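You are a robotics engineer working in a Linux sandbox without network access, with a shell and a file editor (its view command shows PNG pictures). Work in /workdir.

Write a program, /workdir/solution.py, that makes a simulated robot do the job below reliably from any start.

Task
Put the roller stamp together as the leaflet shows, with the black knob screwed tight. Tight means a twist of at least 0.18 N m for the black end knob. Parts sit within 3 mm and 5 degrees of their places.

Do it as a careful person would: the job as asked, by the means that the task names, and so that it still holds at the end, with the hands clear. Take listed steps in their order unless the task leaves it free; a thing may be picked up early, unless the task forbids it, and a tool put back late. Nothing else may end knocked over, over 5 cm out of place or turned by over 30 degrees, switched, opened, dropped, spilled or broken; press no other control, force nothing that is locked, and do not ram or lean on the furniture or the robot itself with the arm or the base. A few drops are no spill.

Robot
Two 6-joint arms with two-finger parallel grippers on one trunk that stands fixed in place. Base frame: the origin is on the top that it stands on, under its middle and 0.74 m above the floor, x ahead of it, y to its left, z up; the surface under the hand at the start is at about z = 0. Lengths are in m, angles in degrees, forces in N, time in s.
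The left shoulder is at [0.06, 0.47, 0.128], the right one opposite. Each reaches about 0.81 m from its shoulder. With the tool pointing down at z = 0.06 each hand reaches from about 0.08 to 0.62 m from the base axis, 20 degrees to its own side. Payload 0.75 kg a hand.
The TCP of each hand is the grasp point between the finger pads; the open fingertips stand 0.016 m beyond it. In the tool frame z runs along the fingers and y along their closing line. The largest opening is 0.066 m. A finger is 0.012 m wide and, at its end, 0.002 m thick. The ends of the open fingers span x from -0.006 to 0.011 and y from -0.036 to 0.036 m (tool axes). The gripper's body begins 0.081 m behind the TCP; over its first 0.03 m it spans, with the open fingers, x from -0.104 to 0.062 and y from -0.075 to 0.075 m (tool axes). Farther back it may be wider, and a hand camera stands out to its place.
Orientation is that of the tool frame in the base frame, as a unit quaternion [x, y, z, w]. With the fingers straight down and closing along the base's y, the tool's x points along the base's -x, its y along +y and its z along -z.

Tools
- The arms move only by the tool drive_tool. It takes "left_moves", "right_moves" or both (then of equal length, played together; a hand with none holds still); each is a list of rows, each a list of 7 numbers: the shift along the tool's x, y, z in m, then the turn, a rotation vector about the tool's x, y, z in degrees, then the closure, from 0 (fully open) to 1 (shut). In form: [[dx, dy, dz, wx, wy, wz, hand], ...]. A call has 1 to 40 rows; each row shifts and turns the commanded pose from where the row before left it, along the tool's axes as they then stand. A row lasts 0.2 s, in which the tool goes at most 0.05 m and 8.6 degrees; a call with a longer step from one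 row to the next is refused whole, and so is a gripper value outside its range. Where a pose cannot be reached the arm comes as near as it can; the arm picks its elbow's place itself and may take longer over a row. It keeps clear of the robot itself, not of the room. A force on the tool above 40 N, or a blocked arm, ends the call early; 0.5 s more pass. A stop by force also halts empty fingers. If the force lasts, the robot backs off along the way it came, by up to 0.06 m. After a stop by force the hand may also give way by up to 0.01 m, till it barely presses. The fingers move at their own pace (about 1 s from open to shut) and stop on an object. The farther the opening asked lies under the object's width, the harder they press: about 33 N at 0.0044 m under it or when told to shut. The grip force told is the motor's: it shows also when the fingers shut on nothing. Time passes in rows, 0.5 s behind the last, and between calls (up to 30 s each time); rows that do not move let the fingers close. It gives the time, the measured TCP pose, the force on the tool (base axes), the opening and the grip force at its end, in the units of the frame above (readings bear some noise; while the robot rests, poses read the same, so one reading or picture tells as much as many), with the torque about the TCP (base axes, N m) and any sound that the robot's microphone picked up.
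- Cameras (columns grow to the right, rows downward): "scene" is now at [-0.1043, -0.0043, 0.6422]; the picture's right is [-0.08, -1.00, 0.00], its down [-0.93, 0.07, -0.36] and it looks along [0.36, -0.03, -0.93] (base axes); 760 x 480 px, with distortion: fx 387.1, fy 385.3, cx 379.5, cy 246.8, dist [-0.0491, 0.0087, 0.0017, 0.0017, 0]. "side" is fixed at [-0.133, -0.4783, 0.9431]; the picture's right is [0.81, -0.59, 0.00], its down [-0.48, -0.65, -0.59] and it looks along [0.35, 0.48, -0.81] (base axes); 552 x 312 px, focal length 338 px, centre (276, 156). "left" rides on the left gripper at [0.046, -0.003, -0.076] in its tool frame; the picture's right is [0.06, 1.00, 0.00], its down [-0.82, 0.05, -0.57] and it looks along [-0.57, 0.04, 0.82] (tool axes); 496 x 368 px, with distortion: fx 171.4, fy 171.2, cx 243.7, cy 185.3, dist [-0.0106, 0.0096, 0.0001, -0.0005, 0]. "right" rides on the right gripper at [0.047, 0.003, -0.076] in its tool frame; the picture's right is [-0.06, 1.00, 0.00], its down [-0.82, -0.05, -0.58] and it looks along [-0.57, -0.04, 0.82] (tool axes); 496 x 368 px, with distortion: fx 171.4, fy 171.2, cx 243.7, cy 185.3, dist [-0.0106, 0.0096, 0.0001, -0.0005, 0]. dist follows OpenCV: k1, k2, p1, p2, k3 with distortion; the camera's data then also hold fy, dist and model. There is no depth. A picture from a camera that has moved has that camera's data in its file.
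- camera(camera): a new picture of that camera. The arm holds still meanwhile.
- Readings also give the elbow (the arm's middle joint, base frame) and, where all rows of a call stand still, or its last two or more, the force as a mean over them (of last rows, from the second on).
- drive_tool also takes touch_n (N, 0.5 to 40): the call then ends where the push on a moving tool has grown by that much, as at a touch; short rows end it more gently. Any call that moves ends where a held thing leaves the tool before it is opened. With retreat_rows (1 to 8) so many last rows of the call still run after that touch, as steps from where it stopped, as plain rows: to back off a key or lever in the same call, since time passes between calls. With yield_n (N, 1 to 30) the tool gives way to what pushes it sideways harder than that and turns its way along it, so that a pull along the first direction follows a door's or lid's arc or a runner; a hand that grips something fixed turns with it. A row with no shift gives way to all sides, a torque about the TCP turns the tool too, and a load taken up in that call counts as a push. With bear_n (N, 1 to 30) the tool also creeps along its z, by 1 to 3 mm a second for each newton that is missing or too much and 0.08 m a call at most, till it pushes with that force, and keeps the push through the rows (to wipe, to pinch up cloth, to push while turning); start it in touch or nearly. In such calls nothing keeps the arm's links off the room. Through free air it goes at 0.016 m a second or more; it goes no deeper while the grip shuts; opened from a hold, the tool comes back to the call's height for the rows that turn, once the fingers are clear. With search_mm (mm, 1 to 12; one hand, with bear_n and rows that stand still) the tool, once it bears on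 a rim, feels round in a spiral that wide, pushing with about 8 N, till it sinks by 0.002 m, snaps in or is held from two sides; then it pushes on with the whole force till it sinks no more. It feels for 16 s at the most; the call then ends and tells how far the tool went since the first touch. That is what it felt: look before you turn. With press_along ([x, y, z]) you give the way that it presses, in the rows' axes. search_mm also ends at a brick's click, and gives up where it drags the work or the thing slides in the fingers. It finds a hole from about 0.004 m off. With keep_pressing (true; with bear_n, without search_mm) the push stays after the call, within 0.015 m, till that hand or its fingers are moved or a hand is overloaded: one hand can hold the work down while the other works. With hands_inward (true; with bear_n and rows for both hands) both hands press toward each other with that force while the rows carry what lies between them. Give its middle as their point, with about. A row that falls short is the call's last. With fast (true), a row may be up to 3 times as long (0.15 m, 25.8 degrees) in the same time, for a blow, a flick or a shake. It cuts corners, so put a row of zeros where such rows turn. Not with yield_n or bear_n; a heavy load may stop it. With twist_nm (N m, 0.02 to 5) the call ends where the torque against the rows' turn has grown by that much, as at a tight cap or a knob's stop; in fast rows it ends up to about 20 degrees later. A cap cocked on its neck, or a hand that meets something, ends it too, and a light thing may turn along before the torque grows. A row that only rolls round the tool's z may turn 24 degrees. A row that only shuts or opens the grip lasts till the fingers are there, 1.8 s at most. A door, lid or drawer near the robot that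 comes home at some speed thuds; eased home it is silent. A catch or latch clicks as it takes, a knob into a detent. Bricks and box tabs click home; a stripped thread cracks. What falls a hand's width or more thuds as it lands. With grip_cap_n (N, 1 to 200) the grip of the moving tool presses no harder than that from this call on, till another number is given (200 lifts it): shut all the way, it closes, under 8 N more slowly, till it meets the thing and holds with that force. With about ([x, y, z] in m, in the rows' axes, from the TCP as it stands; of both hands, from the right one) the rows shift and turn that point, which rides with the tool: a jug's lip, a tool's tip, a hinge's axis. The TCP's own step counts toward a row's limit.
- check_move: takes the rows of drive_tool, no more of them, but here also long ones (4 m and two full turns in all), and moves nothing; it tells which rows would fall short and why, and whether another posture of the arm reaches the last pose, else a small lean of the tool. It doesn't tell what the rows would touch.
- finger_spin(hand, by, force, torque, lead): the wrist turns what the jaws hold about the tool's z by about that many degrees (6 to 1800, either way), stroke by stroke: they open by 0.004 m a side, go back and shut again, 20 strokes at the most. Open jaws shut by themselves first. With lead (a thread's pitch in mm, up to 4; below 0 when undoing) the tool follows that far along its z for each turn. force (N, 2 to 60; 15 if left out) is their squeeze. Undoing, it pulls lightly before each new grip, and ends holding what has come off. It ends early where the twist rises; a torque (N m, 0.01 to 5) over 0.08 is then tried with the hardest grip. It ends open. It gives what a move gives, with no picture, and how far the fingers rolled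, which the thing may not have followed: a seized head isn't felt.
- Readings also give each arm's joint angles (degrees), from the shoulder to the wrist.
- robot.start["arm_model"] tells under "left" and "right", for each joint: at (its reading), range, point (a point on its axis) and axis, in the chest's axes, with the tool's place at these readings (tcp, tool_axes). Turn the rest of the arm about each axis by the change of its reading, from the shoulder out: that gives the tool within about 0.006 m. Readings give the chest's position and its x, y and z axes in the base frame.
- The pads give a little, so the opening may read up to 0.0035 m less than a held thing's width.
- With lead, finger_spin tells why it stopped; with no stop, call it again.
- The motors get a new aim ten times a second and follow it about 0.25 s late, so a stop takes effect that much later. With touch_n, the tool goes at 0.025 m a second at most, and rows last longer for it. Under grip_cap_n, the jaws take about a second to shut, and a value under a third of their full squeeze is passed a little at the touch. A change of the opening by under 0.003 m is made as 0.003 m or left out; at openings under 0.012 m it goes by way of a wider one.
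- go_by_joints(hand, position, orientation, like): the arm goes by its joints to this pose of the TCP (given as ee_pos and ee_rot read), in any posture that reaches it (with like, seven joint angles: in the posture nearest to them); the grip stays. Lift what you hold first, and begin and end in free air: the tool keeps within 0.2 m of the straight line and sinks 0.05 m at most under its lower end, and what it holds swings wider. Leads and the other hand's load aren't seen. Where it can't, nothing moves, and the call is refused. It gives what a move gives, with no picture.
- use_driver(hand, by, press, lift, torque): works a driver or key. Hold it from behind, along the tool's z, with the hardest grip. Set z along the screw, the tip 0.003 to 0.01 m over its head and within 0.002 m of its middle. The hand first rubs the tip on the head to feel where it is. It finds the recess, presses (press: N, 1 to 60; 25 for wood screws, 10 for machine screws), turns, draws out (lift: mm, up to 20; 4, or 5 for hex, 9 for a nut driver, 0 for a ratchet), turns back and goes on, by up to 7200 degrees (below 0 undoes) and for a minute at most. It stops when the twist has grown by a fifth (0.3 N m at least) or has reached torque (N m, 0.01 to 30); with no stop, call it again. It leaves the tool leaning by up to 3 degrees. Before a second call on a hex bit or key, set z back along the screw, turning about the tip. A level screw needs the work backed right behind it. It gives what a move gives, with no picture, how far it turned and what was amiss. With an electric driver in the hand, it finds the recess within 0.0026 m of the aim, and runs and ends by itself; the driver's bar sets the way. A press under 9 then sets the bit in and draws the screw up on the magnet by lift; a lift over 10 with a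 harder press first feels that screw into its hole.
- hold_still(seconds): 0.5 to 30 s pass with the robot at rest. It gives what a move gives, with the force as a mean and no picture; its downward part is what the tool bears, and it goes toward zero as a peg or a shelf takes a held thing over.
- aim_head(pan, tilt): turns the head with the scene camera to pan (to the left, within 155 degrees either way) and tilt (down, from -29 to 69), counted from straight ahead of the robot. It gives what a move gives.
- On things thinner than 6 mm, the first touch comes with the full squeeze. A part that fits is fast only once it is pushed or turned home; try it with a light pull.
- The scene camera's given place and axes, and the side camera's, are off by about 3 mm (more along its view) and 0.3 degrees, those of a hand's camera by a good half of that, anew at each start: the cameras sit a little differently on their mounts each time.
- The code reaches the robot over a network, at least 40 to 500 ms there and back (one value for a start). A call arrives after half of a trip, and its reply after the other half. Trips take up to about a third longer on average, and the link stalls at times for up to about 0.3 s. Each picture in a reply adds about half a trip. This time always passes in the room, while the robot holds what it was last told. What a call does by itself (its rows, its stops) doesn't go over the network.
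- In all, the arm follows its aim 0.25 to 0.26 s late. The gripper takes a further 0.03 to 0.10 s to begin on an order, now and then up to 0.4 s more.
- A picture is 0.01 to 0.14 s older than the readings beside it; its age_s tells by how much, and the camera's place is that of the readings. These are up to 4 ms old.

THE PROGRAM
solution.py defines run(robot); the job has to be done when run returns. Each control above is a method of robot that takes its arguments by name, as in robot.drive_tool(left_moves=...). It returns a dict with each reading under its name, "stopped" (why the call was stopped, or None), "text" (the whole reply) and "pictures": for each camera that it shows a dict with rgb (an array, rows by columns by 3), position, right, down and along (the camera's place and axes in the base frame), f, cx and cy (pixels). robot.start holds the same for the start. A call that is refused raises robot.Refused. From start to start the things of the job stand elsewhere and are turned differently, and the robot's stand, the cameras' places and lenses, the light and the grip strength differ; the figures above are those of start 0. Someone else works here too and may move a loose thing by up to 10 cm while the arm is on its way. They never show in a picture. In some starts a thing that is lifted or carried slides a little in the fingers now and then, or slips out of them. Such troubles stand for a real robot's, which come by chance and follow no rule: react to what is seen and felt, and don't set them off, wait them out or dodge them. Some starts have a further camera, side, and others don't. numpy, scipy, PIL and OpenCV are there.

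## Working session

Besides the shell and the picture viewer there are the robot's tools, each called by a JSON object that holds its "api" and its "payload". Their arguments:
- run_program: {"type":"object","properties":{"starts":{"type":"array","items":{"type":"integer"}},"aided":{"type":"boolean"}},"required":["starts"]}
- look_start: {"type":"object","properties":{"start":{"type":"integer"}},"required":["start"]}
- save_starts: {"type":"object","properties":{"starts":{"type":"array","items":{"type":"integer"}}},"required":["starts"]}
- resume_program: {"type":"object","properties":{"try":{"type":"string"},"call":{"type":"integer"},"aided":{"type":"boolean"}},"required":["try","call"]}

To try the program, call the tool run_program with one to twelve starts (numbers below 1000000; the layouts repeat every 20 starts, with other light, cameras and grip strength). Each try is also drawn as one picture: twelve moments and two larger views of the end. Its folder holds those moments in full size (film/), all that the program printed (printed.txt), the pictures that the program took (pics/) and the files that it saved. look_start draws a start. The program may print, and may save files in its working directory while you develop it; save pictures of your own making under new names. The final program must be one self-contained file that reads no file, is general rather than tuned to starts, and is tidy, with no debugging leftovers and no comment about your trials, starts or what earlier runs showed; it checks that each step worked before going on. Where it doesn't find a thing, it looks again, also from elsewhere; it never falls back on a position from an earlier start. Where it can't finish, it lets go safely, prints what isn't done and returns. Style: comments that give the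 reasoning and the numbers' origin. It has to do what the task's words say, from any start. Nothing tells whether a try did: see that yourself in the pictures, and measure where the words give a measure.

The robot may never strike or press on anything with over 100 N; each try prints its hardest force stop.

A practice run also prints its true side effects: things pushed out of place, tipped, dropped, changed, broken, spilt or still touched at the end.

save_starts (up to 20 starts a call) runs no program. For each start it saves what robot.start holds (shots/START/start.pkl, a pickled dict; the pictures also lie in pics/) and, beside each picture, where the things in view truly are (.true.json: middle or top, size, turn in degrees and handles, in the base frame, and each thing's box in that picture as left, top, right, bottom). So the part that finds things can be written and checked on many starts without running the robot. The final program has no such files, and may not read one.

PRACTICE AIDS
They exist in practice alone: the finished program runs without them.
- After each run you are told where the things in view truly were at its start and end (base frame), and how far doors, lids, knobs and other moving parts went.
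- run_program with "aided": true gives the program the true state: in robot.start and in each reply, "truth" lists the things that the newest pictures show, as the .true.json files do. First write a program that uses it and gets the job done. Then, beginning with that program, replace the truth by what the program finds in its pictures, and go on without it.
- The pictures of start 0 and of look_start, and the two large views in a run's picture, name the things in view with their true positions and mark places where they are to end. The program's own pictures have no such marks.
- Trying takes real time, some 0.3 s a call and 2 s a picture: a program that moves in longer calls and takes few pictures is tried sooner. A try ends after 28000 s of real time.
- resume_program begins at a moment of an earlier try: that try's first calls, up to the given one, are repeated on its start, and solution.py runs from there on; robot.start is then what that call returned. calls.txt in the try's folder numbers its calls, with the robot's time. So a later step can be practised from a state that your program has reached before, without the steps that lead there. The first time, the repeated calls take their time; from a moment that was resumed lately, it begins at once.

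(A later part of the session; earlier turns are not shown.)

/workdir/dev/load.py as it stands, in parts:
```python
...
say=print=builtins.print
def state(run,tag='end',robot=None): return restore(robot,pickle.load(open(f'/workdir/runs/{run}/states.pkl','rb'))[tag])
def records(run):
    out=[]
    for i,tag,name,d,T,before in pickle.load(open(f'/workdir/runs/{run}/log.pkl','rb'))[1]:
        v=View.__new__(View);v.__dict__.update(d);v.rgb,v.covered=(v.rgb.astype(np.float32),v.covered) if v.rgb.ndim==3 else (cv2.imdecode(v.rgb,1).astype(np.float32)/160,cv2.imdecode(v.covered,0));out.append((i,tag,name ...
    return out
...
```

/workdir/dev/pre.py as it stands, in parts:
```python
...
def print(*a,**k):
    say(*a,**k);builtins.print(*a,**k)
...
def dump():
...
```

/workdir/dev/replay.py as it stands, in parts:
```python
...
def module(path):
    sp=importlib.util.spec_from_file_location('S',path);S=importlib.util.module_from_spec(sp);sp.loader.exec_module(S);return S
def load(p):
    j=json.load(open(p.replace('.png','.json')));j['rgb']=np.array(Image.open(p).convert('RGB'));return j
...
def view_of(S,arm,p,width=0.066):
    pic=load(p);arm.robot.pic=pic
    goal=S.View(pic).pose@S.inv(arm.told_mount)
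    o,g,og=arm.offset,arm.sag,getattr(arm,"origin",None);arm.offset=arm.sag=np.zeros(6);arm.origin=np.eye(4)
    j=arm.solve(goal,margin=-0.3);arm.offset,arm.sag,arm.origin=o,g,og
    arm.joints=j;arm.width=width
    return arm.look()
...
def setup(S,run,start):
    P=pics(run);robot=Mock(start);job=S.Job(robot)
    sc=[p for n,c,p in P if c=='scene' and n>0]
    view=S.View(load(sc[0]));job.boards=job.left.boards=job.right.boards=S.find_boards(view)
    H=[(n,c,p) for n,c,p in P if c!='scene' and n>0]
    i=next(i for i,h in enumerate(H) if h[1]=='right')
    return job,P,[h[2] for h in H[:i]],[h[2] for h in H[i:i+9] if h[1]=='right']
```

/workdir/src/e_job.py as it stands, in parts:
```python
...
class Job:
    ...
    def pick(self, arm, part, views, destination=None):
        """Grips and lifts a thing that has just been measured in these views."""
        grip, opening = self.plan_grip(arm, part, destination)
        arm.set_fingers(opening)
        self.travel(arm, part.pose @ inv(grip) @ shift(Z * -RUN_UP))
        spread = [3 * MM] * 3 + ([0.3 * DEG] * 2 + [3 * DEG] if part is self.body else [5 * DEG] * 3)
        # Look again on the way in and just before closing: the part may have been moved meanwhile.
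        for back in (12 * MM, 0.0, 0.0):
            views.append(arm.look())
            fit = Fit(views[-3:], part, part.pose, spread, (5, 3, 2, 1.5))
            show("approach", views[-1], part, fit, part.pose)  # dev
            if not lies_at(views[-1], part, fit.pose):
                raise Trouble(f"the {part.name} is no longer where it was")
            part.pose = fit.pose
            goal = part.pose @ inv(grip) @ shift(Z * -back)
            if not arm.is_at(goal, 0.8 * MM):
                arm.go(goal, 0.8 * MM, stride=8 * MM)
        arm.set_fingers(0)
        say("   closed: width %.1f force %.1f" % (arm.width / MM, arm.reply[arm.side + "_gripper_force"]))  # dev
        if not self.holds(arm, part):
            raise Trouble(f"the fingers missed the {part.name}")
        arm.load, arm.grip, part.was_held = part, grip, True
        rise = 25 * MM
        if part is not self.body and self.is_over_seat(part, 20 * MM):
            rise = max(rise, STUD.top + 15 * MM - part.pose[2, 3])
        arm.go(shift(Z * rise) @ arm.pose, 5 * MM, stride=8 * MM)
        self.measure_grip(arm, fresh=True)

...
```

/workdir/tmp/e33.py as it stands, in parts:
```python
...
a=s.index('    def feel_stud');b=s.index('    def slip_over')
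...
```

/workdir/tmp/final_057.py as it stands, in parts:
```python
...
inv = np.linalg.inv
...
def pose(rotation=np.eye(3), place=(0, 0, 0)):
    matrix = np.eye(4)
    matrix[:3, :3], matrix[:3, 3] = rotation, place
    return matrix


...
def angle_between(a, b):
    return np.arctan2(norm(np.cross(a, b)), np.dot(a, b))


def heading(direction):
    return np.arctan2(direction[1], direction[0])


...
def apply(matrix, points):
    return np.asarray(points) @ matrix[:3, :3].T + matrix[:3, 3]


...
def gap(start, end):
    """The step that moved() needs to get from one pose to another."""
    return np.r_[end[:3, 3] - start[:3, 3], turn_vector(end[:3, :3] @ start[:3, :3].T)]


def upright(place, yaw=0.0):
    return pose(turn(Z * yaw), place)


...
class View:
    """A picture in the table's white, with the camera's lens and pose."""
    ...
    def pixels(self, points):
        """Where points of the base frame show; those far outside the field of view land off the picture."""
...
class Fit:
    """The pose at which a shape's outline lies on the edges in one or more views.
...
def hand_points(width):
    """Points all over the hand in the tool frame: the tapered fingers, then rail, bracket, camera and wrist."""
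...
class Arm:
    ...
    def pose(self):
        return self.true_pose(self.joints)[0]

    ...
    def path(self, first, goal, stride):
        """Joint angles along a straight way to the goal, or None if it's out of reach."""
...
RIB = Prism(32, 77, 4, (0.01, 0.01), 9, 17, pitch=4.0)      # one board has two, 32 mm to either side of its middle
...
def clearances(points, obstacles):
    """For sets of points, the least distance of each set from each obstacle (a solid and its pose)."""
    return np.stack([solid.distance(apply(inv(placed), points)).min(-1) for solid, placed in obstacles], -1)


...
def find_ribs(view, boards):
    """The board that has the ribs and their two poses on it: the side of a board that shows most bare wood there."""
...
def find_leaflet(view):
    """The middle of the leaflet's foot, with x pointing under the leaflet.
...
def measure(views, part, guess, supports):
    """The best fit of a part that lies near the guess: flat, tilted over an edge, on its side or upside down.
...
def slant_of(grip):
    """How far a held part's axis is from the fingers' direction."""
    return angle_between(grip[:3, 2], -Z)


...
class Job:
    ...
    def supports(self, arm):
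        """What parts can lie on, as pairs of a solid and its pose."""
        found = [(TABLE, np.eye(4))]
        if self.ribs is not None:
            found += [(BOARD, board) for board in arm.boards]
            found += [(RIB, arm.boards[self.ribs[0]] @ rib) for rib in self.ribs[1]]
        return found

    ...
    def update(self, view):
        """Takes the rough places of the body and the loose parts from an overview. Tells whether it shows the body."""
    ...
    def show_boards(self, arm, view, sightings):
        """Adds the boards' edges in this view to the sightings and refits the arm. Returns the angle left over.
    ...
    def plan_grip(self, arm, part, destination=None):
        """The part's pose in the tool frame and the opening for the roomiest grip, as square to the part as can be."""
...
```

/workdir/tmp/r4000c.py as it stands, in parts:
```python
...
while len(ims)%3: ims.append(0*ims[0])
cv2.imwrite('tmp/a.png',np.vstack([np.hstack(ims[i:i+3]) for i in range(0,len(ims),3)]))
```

```bash
cd /workdir && cat > tmp/g1.py <<'EOF'
import sys;sys.path.insert(0,'dev')
from replay import *
import copy
S=module(sys.argv[1]);np.set_printoptions(precision=1,suppress=True,linewidth=200)
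MM,DEG=S.MM,S.DEG
run='058_start21315'
start=pickle.load(open('shots/21315/start.pkl','rb'))
job,P,L,R=setup(S,run,start)
sc=S.View(load([p for n,c,p in P if c=='scene' and n>0][0]))
job.leaflet,job.ribs=S.find_leaflet(sc),S.find_ribs(sc,job.boards)
arm=job.right;s=[]
for p in R: m=job.show_boards(arm,view_of(S,arm,p),s)
job.fitted=job.loose[:5];job.loose=job.loose[5:]
F={n:p for n,c,p in P}
job.update(S.View(load(F[407])))
part=job.plate
views=[view_of(S,arm,F[n],0.040) for n in(410,412)]
fit=S.measure(views,part,part.pose,job.supports(arm));part.pose=fit.pose
B=arm.boards[1]
print('plate',fit.score,(S.inv(B)@fit.pose)[:3,3]/MM,S.angle_between(fit.pose[:3,2],S.Z)/DEG)
for v in views:
    f=S.Fit([v],S.BOARD_SHAPE,B,np.repeat([5*MM,DEG],3));print('board',round(f.score,2),f.count,S.gap(B,f.pose)/np.repeat([MM,DEG],3))
grip,op=job.plan_grip(arm,part)
print('grip',grip[:3,3]/MM,'open',op/MM,'slant',S.slant_of(grip)/DEG)
tool=part.pose@S.inv(grip)
for w in np.linspace(op,part.width,5):
    print('width %.1f'%(w/MM),S.clearances(S.apply(tool,S.hand_points(w)),job.supports(arm))/MM)
ims=[]
for n in (410,412,415,417,419):
    v=view_of(S,arm,F[n],op if n>412 else 0.040)
    print(n,'tool vs goal',S.gap(tool,v.tool)/np.repeat([MM,DEG],3))
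    im=cv2.resize(cv2.imread(F[n]),None,fx=3,fy=3,interpolation=cv2.INTER_CUBIC);im=np.clip(im*1.6,0,255).astype(np.uint8)
    for rib in job.ribs[1]:
        for q in v.pixels(S.apply(B@rib,S.RIB.corners)): cv2.circle(im,tuple(np.round(q*3+1).astype(int).tolist()),1,(255,0,0),-1)
    for q in v.pixels(S.apply(tool,S.hand_points(op)[:12])): cv2.circle(im,tuple(np.round(q*3+1).astype(int).tolist()),2,(0,255,255),-1)
    ims.append(im[60:660,420:1020])
cv2.imwrite('tmp/a.png',np.vstack([np.hstack(ims[:3]),np.hstack(ims[3:]+[0*ims[0]])]))
pickle.dump(dict(plate=part.pose,B=B),open('tmp/g1.pkl','wb'))
EOF
python tmp/g1.py tmp/final_057.py
```

```text
plate 0.6270793399734272 [73.3 -4.8  9.9] 0.8420177521884563
board 0.62 50 [-0.4  0.6 -0.8 -0.1  0.2 -0.2]
board 0.58 83 [-0.6  0.4 -0.4  0.2  0.5 -0.1]
grip [ 3.  0. 16.] open 38.8 slant 0.0
width 38.8 [  9.3 269.8   0.3   5.6  -1.3]
width 37.0 [  9.3 269.8   0.3   6.4  -0.5]
width 35.3 [  9.3 269.8   0.3   7.2   0.3]
width 33.6 [  9.4 269.8   0.4   8.    1.1]
width 31.8 [  9.4 269.8   0.4   8.8   1.6]
410 tool vs goal [  12.2   21.3   47.2   -0.6   -1.  -126.5]
412 tool vs goal [-6.5 -1.5 35.8 -2.5 13.9  8.4]
415 tool vs goal [ 0.8 -0.7 27.4  0.1  0.1  0.3]
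417 tool vs goal [ 0.5 -0.6 12.7  0.3 -0.5  0. ]
419 tool vs goal [-0.1 -0.5  6.3  0.4 -0.7  0. ]
```

View /workdir/tmp/a.png

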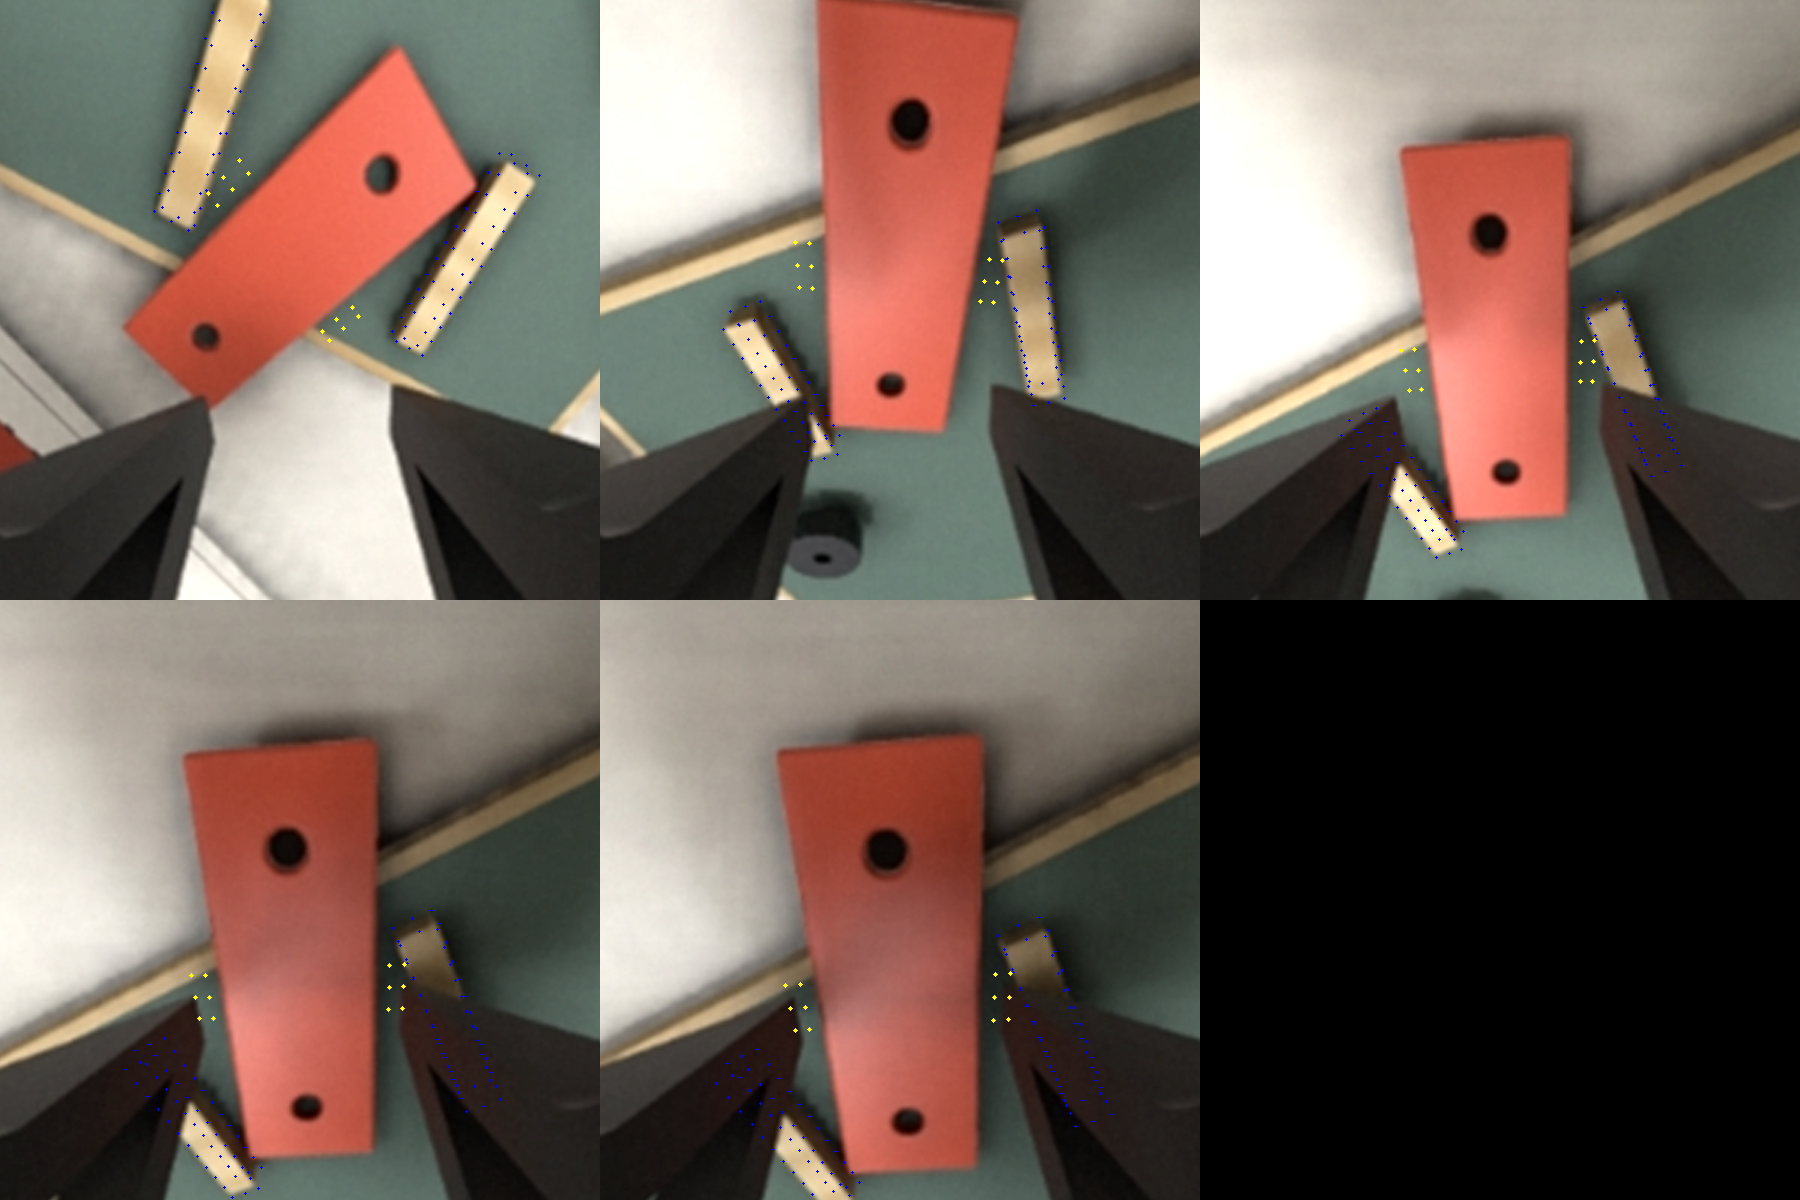

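```bash
cd /workdir && cat > tmp/fb.py <<'EOF'
import sys;sys.path.insert(0,'dev')
from replay import *
S=module('tmp/final_057.py');np.set_printoptions(precision=1,suppress=True,linewidth=200,sign=' ')
MM,DEG=S.MM,S.DEG
def view(d):
    v=S.View.__new__(S.View);v.__dict__.update(d);v.rgb=cv2.imdecode(d['rgb'],1).astype(np.float32)/160;v.covered=cv2.imdecode(d['covered'],0);return v
for run in sorted(os.listdir('runs')):
    if run[:3] not in sys.argv[1].split(','): continue
    st=pickle.load(open(f'runs/{run}/states.pkl','rb'))['step 0'];rec=pickle.load(open(f'runs/{run}/log.pkl','rb'))[1]
    B0=[st['arms'][i]['boards'][i] for i in(0,1)];B=list(B0)
    print(run)
    for a,b in zip(rec,rec[1:]):
        if a[1]=='first' and b[1]=='second':
            views=[view(a[3]),view(b[3])];i=0 if b[4][1,3]>0 else 1
            kept=S.Fit(views,S.BOARD_SHAPE,B[i],[MM]*3+[0.3*DEG]*3,(2,1.5))
            f=S.Fit(views,S.BOARD_SHAPE,B[i],[8*MM,8*MM,MM,0.3*DEG,0.3*DEG,2*DEG],(16,12,8,5,3,2,1.5))
            take=f.score>kept.score+0.1 and f.score>S.SURE
            if take: B[i]=S.upright(f.pose[:3,3]*[1,1,0],S.heading(f.pose[:3,0]))
            print('  ',i,b[2].ljust(14),'kept %.2f new %.2f n %3d'%(kept.score,f.score,f.count),S.gap(B0[i],f.pose)/np.repeat([MM,DEG],3),'TAKE' if take else '')
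EOF
python tmp/fb.py 057,055,051
```

```text
051_start4021
   0 teal wheel     kept 0.42 new 0.42 n 110 [ 0.   0.   0.2  0.1  0.   0.1] 
   1 first spacer   kept 0.53 new 0.53 n 140 [ 0.5  0.1  0.4  0.2  0.1 -0.1] 
   1 first spacer   kept 0.44 new 0.44 n 127 [ 0.3 -0.   0.   0.1  0.1 -0.1] 
   0 yellow wheel   kept 0.47 new 0.47 n 105 [-0.6 -0.3  0.4 -0.1 -0.  -0. ] 
   1 second spacer  kept 0.48 new 0.48 n  65 [ 0.2 -0.2 -0.  -0.   0.1 -0.1] 
   0 pink wheel     kept 0.66 new 0.66 n 107 [ 0.3  0.1  0.4 -0.   0.  -0. ] 
   1 side plate     kept 0.40 new 0.40 n  98 [ 0.2  0.5 -0.  -0.  -0.   0.1] 
   1 knob           kept 0.52 new 0.53 n 160 [-0.1  0.3  0.6  0.2  0.2 -0. ] 
051_start4063
   0 teal wheel     kept 0.57 new 0.56 n 146 [ 0.5  0.4  0.1  0.  -0.  -0. ] 
   1 first spacer   kept 0.45 new 0.45 n  98 [ 0.2  0.1  0.1 -0.  -0.1 -0. ] 
   0 yellow wheel   kept 0.35 new 0.45 n 130 [ 0.9  1.7 -0.3  0.  -0.2  0.2] 
   1 second spacer  kept 0.55 new 0.55 n 100 [-0.3  0.6  0.6  0.1 -0.  -0. ] 
   0 pink wheel     kept 0.40 new 0.45 n  88 [ 0.7  2.4  0.1  0.  -0.1 -0.1] 
   1 side plate     kept 0.44 new 0.44 n  89 [ 0.3 -0.1  0.1 -0.  -0.   0.1] 
   1 side plate     kept 0.69 new 0.69 n  99 [-0.2  0.6  0.1  0.  -0.1  0.1] 
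   1 knob           kept 0.68 new 0.68 n 109 [-0.   0.4  0.3 -0.  -0.   0. ] 
051_start5178
   0 teal wheel     kept 0.46 new 0.46 n 158 [-0.1 -0.4  0.2 -0.1 -0.2 -0.1] 
   1 first spacer   kept 0.55 new 0.56 n 103 [-0.3  0.5  0.4  0.  -0.1  0.1] 
   0 yellow wheel   kept 0.03 new 0.50 n 108 [-0.7  6.7 -0.3 -0.  -0.1 -0.2] TAKE
   1 second spacer  kept 0.53 new 0.54 n  90 [ 0.   0.8 -0.1  0.   0.1 -0. ] 
   0 pink wheel     kept 0.57 new 0.57 n 143 [-1.1  6.1 -0.3  0.1 -0.  -0.4] 
   1 side plate     kept 0.47 new 0.47 n 114 [-0.3  0.6  0.2  0.1 -0.  -0. ] 
   1 knob           kept 0.62 new 0.62 n 118 [-0.  -0.3  0.1  0.  -0.  -0.1] 
055_start9115
   0 teal wheel     kept 0.45 new 0.47 n 100 [-1.2 -0.3  0.6 -0.1 -0.1 -0.1] 
   1 first spacer   kept 0.57 new 0.58 n 157 [ 0.2  0.   0.6  0.2  0.   0.1] 
   0 yellow wheel   kept 0.50 new 0.52 n 144 [-0.2 -0.4 -0.1  0.2 -0.   0.1] 
   1 second spacer  kept 0.56 new 0.56 n 114 [ 0.2  0.3  0.4  0.1 -0.   0.2] 
   0 pink wheel     kept 0.34 new 0.39 n 119 [-1.6 -0.7  0.   0.1 -0.1  0.1] 
   1 side plate     kept 0.44 new 0.47 n 112 [ 0.5 -0.1  0.7  0.   0.1  0.2] 
   1 knob           kept 0.61 new 0.61 n 119 [-0.5 -0.5 -0.1 -0.   0.1  0.1] 
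055_start9199
   0 teal wheel     kept 0.47 new 0.48 n 124 [ 0.2  0.2 -0.4 -0.  -0.1 -0. ] 
   1 first spacer   kept 0.40 new 0.55 n 131 [-0.9  0.9  0.6  0.   0.1  0.1] TAKE
   0 yellow wheel   kept 0.15 new 0.49 n 170 [ 1.5  6.   0.   0.   0.2  1. ] TAKE
   1 second spacer  kept 0.38 new 0.67 n  63 [-1.2 -0.5  0.7 -0.1  0.  -0. ] TAKE
   0 pink wheel     kept 0.59 new 0.59 n 170 [ 0.4  5.1 -0.1 -0.   0.   1.1] 
   1 side plate     kept 0.46 new 0.46 n 132 [-1.2 -0.3  0.2  0.   0.1 -0.1] 
   1 knob           kept 0.58 new 0.58 n 111 [-1.2  0.4  0.5 -0.   0.1  0. ] 
   1 knob           kept 0.65 new 0.69 n 105 [-1.5  1.3  0.5 -0.   0.1  0.1] 
   1 knob           kept 0.51 new 0.67 n 123 [-1.5  1.3  0.6 -0.   0.1  0. ] TAKE
   1 knob           kept 0.61 new 0.61 n  82 [-1.4  1.3  0.6 -0.1  0.   0. ] 
057_start12000
   0 teal wheel     kept 0.47 new 0.47 n  83 [ 0.3 -0.2 -0.   0.1  0.1 -0. ] 
   1 first spacer   kept 0.39 new 0.39 n 132 [ 0.7 -0.2 -0.2  0.1 -0.1 -0.1] 
   0 yellow wheel   kept 0.65 new 0.66 n 135 [ 0.6 -0.6  0.5 -0.1  0.  -0. ] 
   1 second spacer  kept 0.41 new 0.44 n 102 [ 0.8 -0.6  0.5 -0.  -0.1  0.1] 
   0 pink wheel     kept 0.57 new 0.57 n 137 [ 0.6 -0.1  0.2 -0.   0.1 -0. ] 
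   1 side plate     kept 0.43 new 0.56 n 124 [ 0.   1.3  0.  -0.1 -0.1 -0.1] TAKE
   1 knob           kept 0.11 new 0.44 n  83 [-3.3 -0.6  0.1  0.   0.1 -0. ] TAKE
057_start12101
   0 teal wheel     kept 0.37 new 0.37 n 125 [ 0.2  0.4  0.2 -0.  -0.   0.1] 
   1 first spacer   kept 0.47 new 0.46 n 148 [-0.1  0.4  0.1 -0.1  0.1 -0. ] 
   0 yellow wheel   kept 0.47 new 0.47 n 133 [ 0.4 -1.1  0.2  0.   0.1  0. ] 
   1 second spacer  kept 0.21 new 0.40 n 127 [ 3.6 -0.9  0.4  0.1  0.  -0.4] TAKE
   0 pink wheel     kept 0.12 new 0.65 n 111 [ 1.3  3.9  0.   0.  -0.1  1.1] TAKE
   1 side plate     kept 0.35 new 0.36 n 103 [ 3.6 -0.4  0.3  0.   0.1 -0.4] 
   1 knob           kept 0.03 new 0.47 n 178 [ 7.8 -3.   0.6  0.2  0.  -0.9] TAKE
057_start12202
   0 teal wheel     kept 0.40 new 0.42 n 120 [-0.2 -1.3  0.2  0.2  0.  -0. ] 
   1 first spacer   kept 0.45 new 0.45 n 140 [-0.1 -0.2  0.3  0.   0.1  0.1] 
   0 yellow wheel   kept 0.50 new 0.51 n 126 [ 0.5 -0.4  0.3 -0.   0.1 -0.1] 
   1 second spacer  kept 0.56 new 0.57 n 121 [-0.4  0.6  0.3  0.2 -0.1 -0. ] 
   0 pink wheel     kept 0.68 new 0.68 n 166 [ 0.5  0.1  0.3  0.   0.  -0.1] 
   1 side plate     kept 0.55 new 0.55 n 121 [ 0.   0.3  0.4  0.2 -0.1 -0.1] 
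   1 knob           kept 0.04 new 0.64 n 146 [-2.3  4.5  0.3  0.2 -0.2  0.1] TAKE
057_start12303
   0 teal wheel     kept 0.50 new 0.51 n 164 [ 0.   0.8 -0.4  0.1 -0.2  0.1] 
   1 first spacer   kept 0.43 new 0.44 n  98 [ 0.4  0.7  0.3 -0.   0.  -0. ] 
   0 yellow wheel   kept 0.34 new 0.34 n 130 [-0.4  0.  -0.  -0.  -0.2  0.2] 
   1 second spacer  kept 0.42 new 0.50 n 127 [-0.6  1.6  0.2 -0.2  0.1 -0.1] 
   0 pink wheel     kept 0.33 new 0.35 n  83 [-0.8  0.4  0.2  0.  -0.1  0.2] 
   1 side plate     kept 0.37 new 0.38 n  91 [-0.3  0.7  0.1  0.1  0.  -0. ] 
   1 knob           kept 0.57 new 0.61 n 118 [-0.3  0.5  0.1 -0.2  0.  -0.1] 
057_start12404
   0 teal wheel     kept 0.30 new 0.32 n 119 [-0.  -1.1  0.3  0.   0.  -0.1] 
   1 first spacer   kept 0.50 new 0.50 n 141 [ 0.2 -0.3  0.7 -0.  -0.2  0. ] 
   0 yellow wheel   kept 0.47 new 0.47 n 126 [-0.5 -0.9  0.2  0.  -0.1  0.1] 
   1 second spacer  kept 0.53 new 0.54 n 119 [-0.  -0.5  0.6 -0.  -0.3 -0. ] 
   0 pink wheel     kept 0.40 new 0.40 n 135 [ 0.3 -0.3  0.6 -0.  -0.   0. ] 
   1 side plate     kept 0.35 new 0.40 n  79 [ 0.1 -1.6  0.1 -0.  -0.1 -0.1] 
   1 knob           kept 0.68 new 0.68 n 112 [-0.2 -0.   0.7 -0.1 -0.2 -0.1] 
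   1 knob           kept 0.58 new 0.60 n 111 [ 1.3  0.7  0.5 -0.1 -0.1 -0. ] 
057_start12505
   0 teal wheel     kept 0.37 new 0.37 n 134 [ 0.   0.1 -0.2  0.   0.1 -0. ] 
   1 first spacer   kept 0.59 new 0.59 n 182 [-0.2  0.6  0.   0.  -0.1 -0.1] 
   0 yellow wheel   kept 0.47 new 0.47 n 135 [ 0.5 -0.4 -0.2 -0.   0.   0. ] 
   1 second spacer  kept 0.50 new 0.50 n 137 [-0.5  0.5  0.   0.  -0.1 -0.1] 
   1 second spacer  kept 0.51 new 0.55 n 115 [ 0.1  2.6  0.1  0.   0.  -0.1] 
   0 pink wheel     kept 0.53 new 0.55 n 128 [ 1.   0.3  0.  -0.2  0.2  0.1] 
   1 side plate     kept 0.46 new 0.54 n 125 [-0.5  1.6 -0.   0.  -0.1 -0.1] 
   1 knob           kept 0.70 new 0.70 n 104 [ 0.7 -0.2  0.4  0.1 -0.1 -0.1] 
   1 knob           kept 0.44 new 0.64 n 113 [ 0.2  1.8 -0.  -0.  -0.  -0.3] TAKE
057_start12606
   0 teal wheel     kept 0.43 new 0.44 n  81 [ 0.2 -0.7 -0.   0.  -0.1 -0.1] 
   1 first spacer   kept 0.47 new 0.55 n 122 [ 0.4  1.1  0.6  0.1 -0.1 -0. ] 
   0 yellow wheel   kept 0.34 new 0.42 n 122 [-1.4  0.2  0.5 -0.1 -0.1 -0.8] 
   1 second spacer  kept 0.20 new 0.65 n  45 [-1.3  5.8 -0.2 -0.  -0.  -0.2] TAKE
   0 pink wheel     kept 0.42 new 0.57 n 135 [-1.4  0.5  0.2 -0.  -0.  -0.7] TAKE
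   1 side plate     kept 0.56 new 0.62 n  95 [-1.5  5.6  0.5  0.2 -0.1 -0.1] 
   1 knob           kept 0.65 new 0.66 n  54 [-1.5  5.2 -0.4  0.  -0.  -0.1] 
   1 knob           kept 0.55 new 0.56 n  97 [-1.1  5.3  0.1  0.  -0.1 -0.3] 
   1 knob           kept 0.60 new 0.59 n  99 [-1.9  6.4  0.4  0.1 -0.1  0.1] 
   1 knob           kept 0.53 new 0.53 n 118 [-1.5  6.2  0.2 -0.  -0.  -0.1] 
057_start12707
   0 teal wheel     kept 0.48 new 0.48 n 127 [-0.5  0.1 -0.1 -0.1  0.   0. ] 
   1 first spacer   kept 0.49 new 0.49 n 115 [-0.1  0.4 -0.4  0.1  0.1 -0.1] 
   0 yellow wheel   kept 0.17 new 0.32 n 151 [-2.1 -0.6  0.  -0.   0.  -0.5] TAKE
   1 second spacer  kept 0.35 new 0.36 n 102 [ 0.4  0.6  0.3  0.1 -0.1 -0.1] 
   0 pink wheel     kept 0.41 new 0.41 n 196 [-1.5 -1.3  0.5 -0.2 -0.  -0.6] 
   1 side plate     kept 0.45 new 0.45 n  93 [-0.3 -0.2  0.  -0.1 -0.  -0.4] 
   1 knob           kept 0.21 new 0.52 n 127 [ 1.4  3.8  0.4  0.1  0.1  0.6] TAKE
057_start12808
   0 teal wheel     kept 0.30 new 0.33 n 114 [ 1.   0.7  0.  -0.  -0.1 -0. ] 
   1 first spacer   kept 0.64 new 0.64 n 116 [ 0.3  0.3  0.4  0.1  0.  -0. ] 
   0 yellow wheel   kept 0.55 new 0.55 n 128 [ 0.3 -0.4 -0.1 -0.   0.1 -0.1] 
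   1 second spacer  kept 0.60 new 0.60 n 115 [-0.3  0.4  0.5  0.   0.   0.1] 
   0 pink wheel     kept 0.66 new 0.65 n 141 [ 0.6 -0.3  0.1 -0.1 -0.1 -0. ] 
   1 side plate     kept 0.57 new 0.57 n 115 [ 0.1  0.3 -0.1 -0.1  0.1 -0. ] 
   1 knob           kept 0.60 new 0.60 n 120 [ 0.1 -0.2  0.1  0.   0.   0.1] 
057_start12909
   0 teal wheel     kept 0.50 new 0.50 n 137 [ 0.3 -0.6  0.2  0.1  0.1 -0. ] 
   1 first spacer   kept 0.46 new 0.44 n 123 [ 1.2  0.  -0.8  0.1  0.1 -0. ] 
   0 yellow wheel   kept 0.61 new 0.62 n 169 [ 0.8 -0.7  0.2 -0.2 -0.   0. ] 
   1 second spacer  kept 0.38 new 0.46 n 109 [ 0.7  1.1 -0.1 -0.  -0.   0.1] 
   0 pink wheel     kept 0.34 new 0.43 n 115 [ 0.1 -0.6  0.1  0.1  0.   0. ] 
   1 side plate     kept 0.43 new 0.42 n 122 [ 1.3  0.2 -0.3  0.1  0.2 -0.1] 
   1 knob           kept 0.52 new 0.52 n 118 [ 0.7  0.4  0.2  0.1  0.   0.1] 
057_start13010
   0 teal wheel     kept 0.47 new 0.47 n 201 [ 0.2 -0.5  0.1  0.1 -0.1 -0. ] 
   1 first spacer   kept 0.56 new 0.56 n 113 [-0.3 -0.4 -0.3  0.1 -0.1 -0. ] 
   0 yellow wheel   kept 0.67 new 0.67 n 111 [-0.1 -0.1  0.2  0.  -0.1  0. ] 
   1 second spacer  kept 0.35 new 0.38 n 110 [-0.6 -0.8  0.1 -0.1 -0.1 -0.1] 
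   0 pink wheel     kept 0.62 new 0.63 n 139 [-0.  -0.   0.1 -0.  -0.1  0. ] 
   1 side plate     kept 0.49 new 0.49 n 127 [-0.2 -0.2 -0.   0.  -0.1  0. ] 
   1 knob           kept 0.57 new 0.57 n 127 [-0.3 -0.3  0.2 -0.  -0.3  0. ] 
057_start13111
   0 teal wheel     kept 0.62 new 0.62 n 108 [ 0.1  0.1 -0.1  0.  -0.   0. ] 
   1 first spacer   kept 0.34 new 0.47 n 151 [-0.3  1.8  0.1 -0.   0.1  0.1] TAKE
   0 yellow wheel   kept 0.58 new 0.58 n 145 [ 0.5  0.3 -0.  -0.1  0.2  0. ] 
   1 second spacer  kept 0.48 new 0.51 n  77 [-0.4  0.1 -0.   0.  -0.1 -0.2] 
   1 second spacer  kept 0.23 new 0.40 n 130 [-0.2  5.4  0.4 -0.2  0.   0. ] TAKE
   0 pink wheel     kept 0.64 new 0.64 n 128 [ 0.7 -0.2 -0.1 -0.   0.1 -0. ] 
   1 side plate     kept 0.44 new 0.45 n 119 [ 0.1  5.8  0.3  0.1 -0.  -0.1] 
   1 knob           kept 0.52 new 0.52 n 103 [-0.7  4.5 -0.1 -0.1 -0.1 -0.3] 
```

```bash
cd /workdir && cmp solution.py tmp/final_057.py && echo same && wc -l solution.py src/*.py && ls runs | tail -5
```

```text
same
  1895 solution.py
    87 src/a_geom.py
   273 src/b_view.py
   283 src/c_arm.py
   283 src/d_things.py
  1007 src/e_job.py
  3828 total
058_start21517
058_start21618
058_start21719
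058_start21800
058_start21901
```

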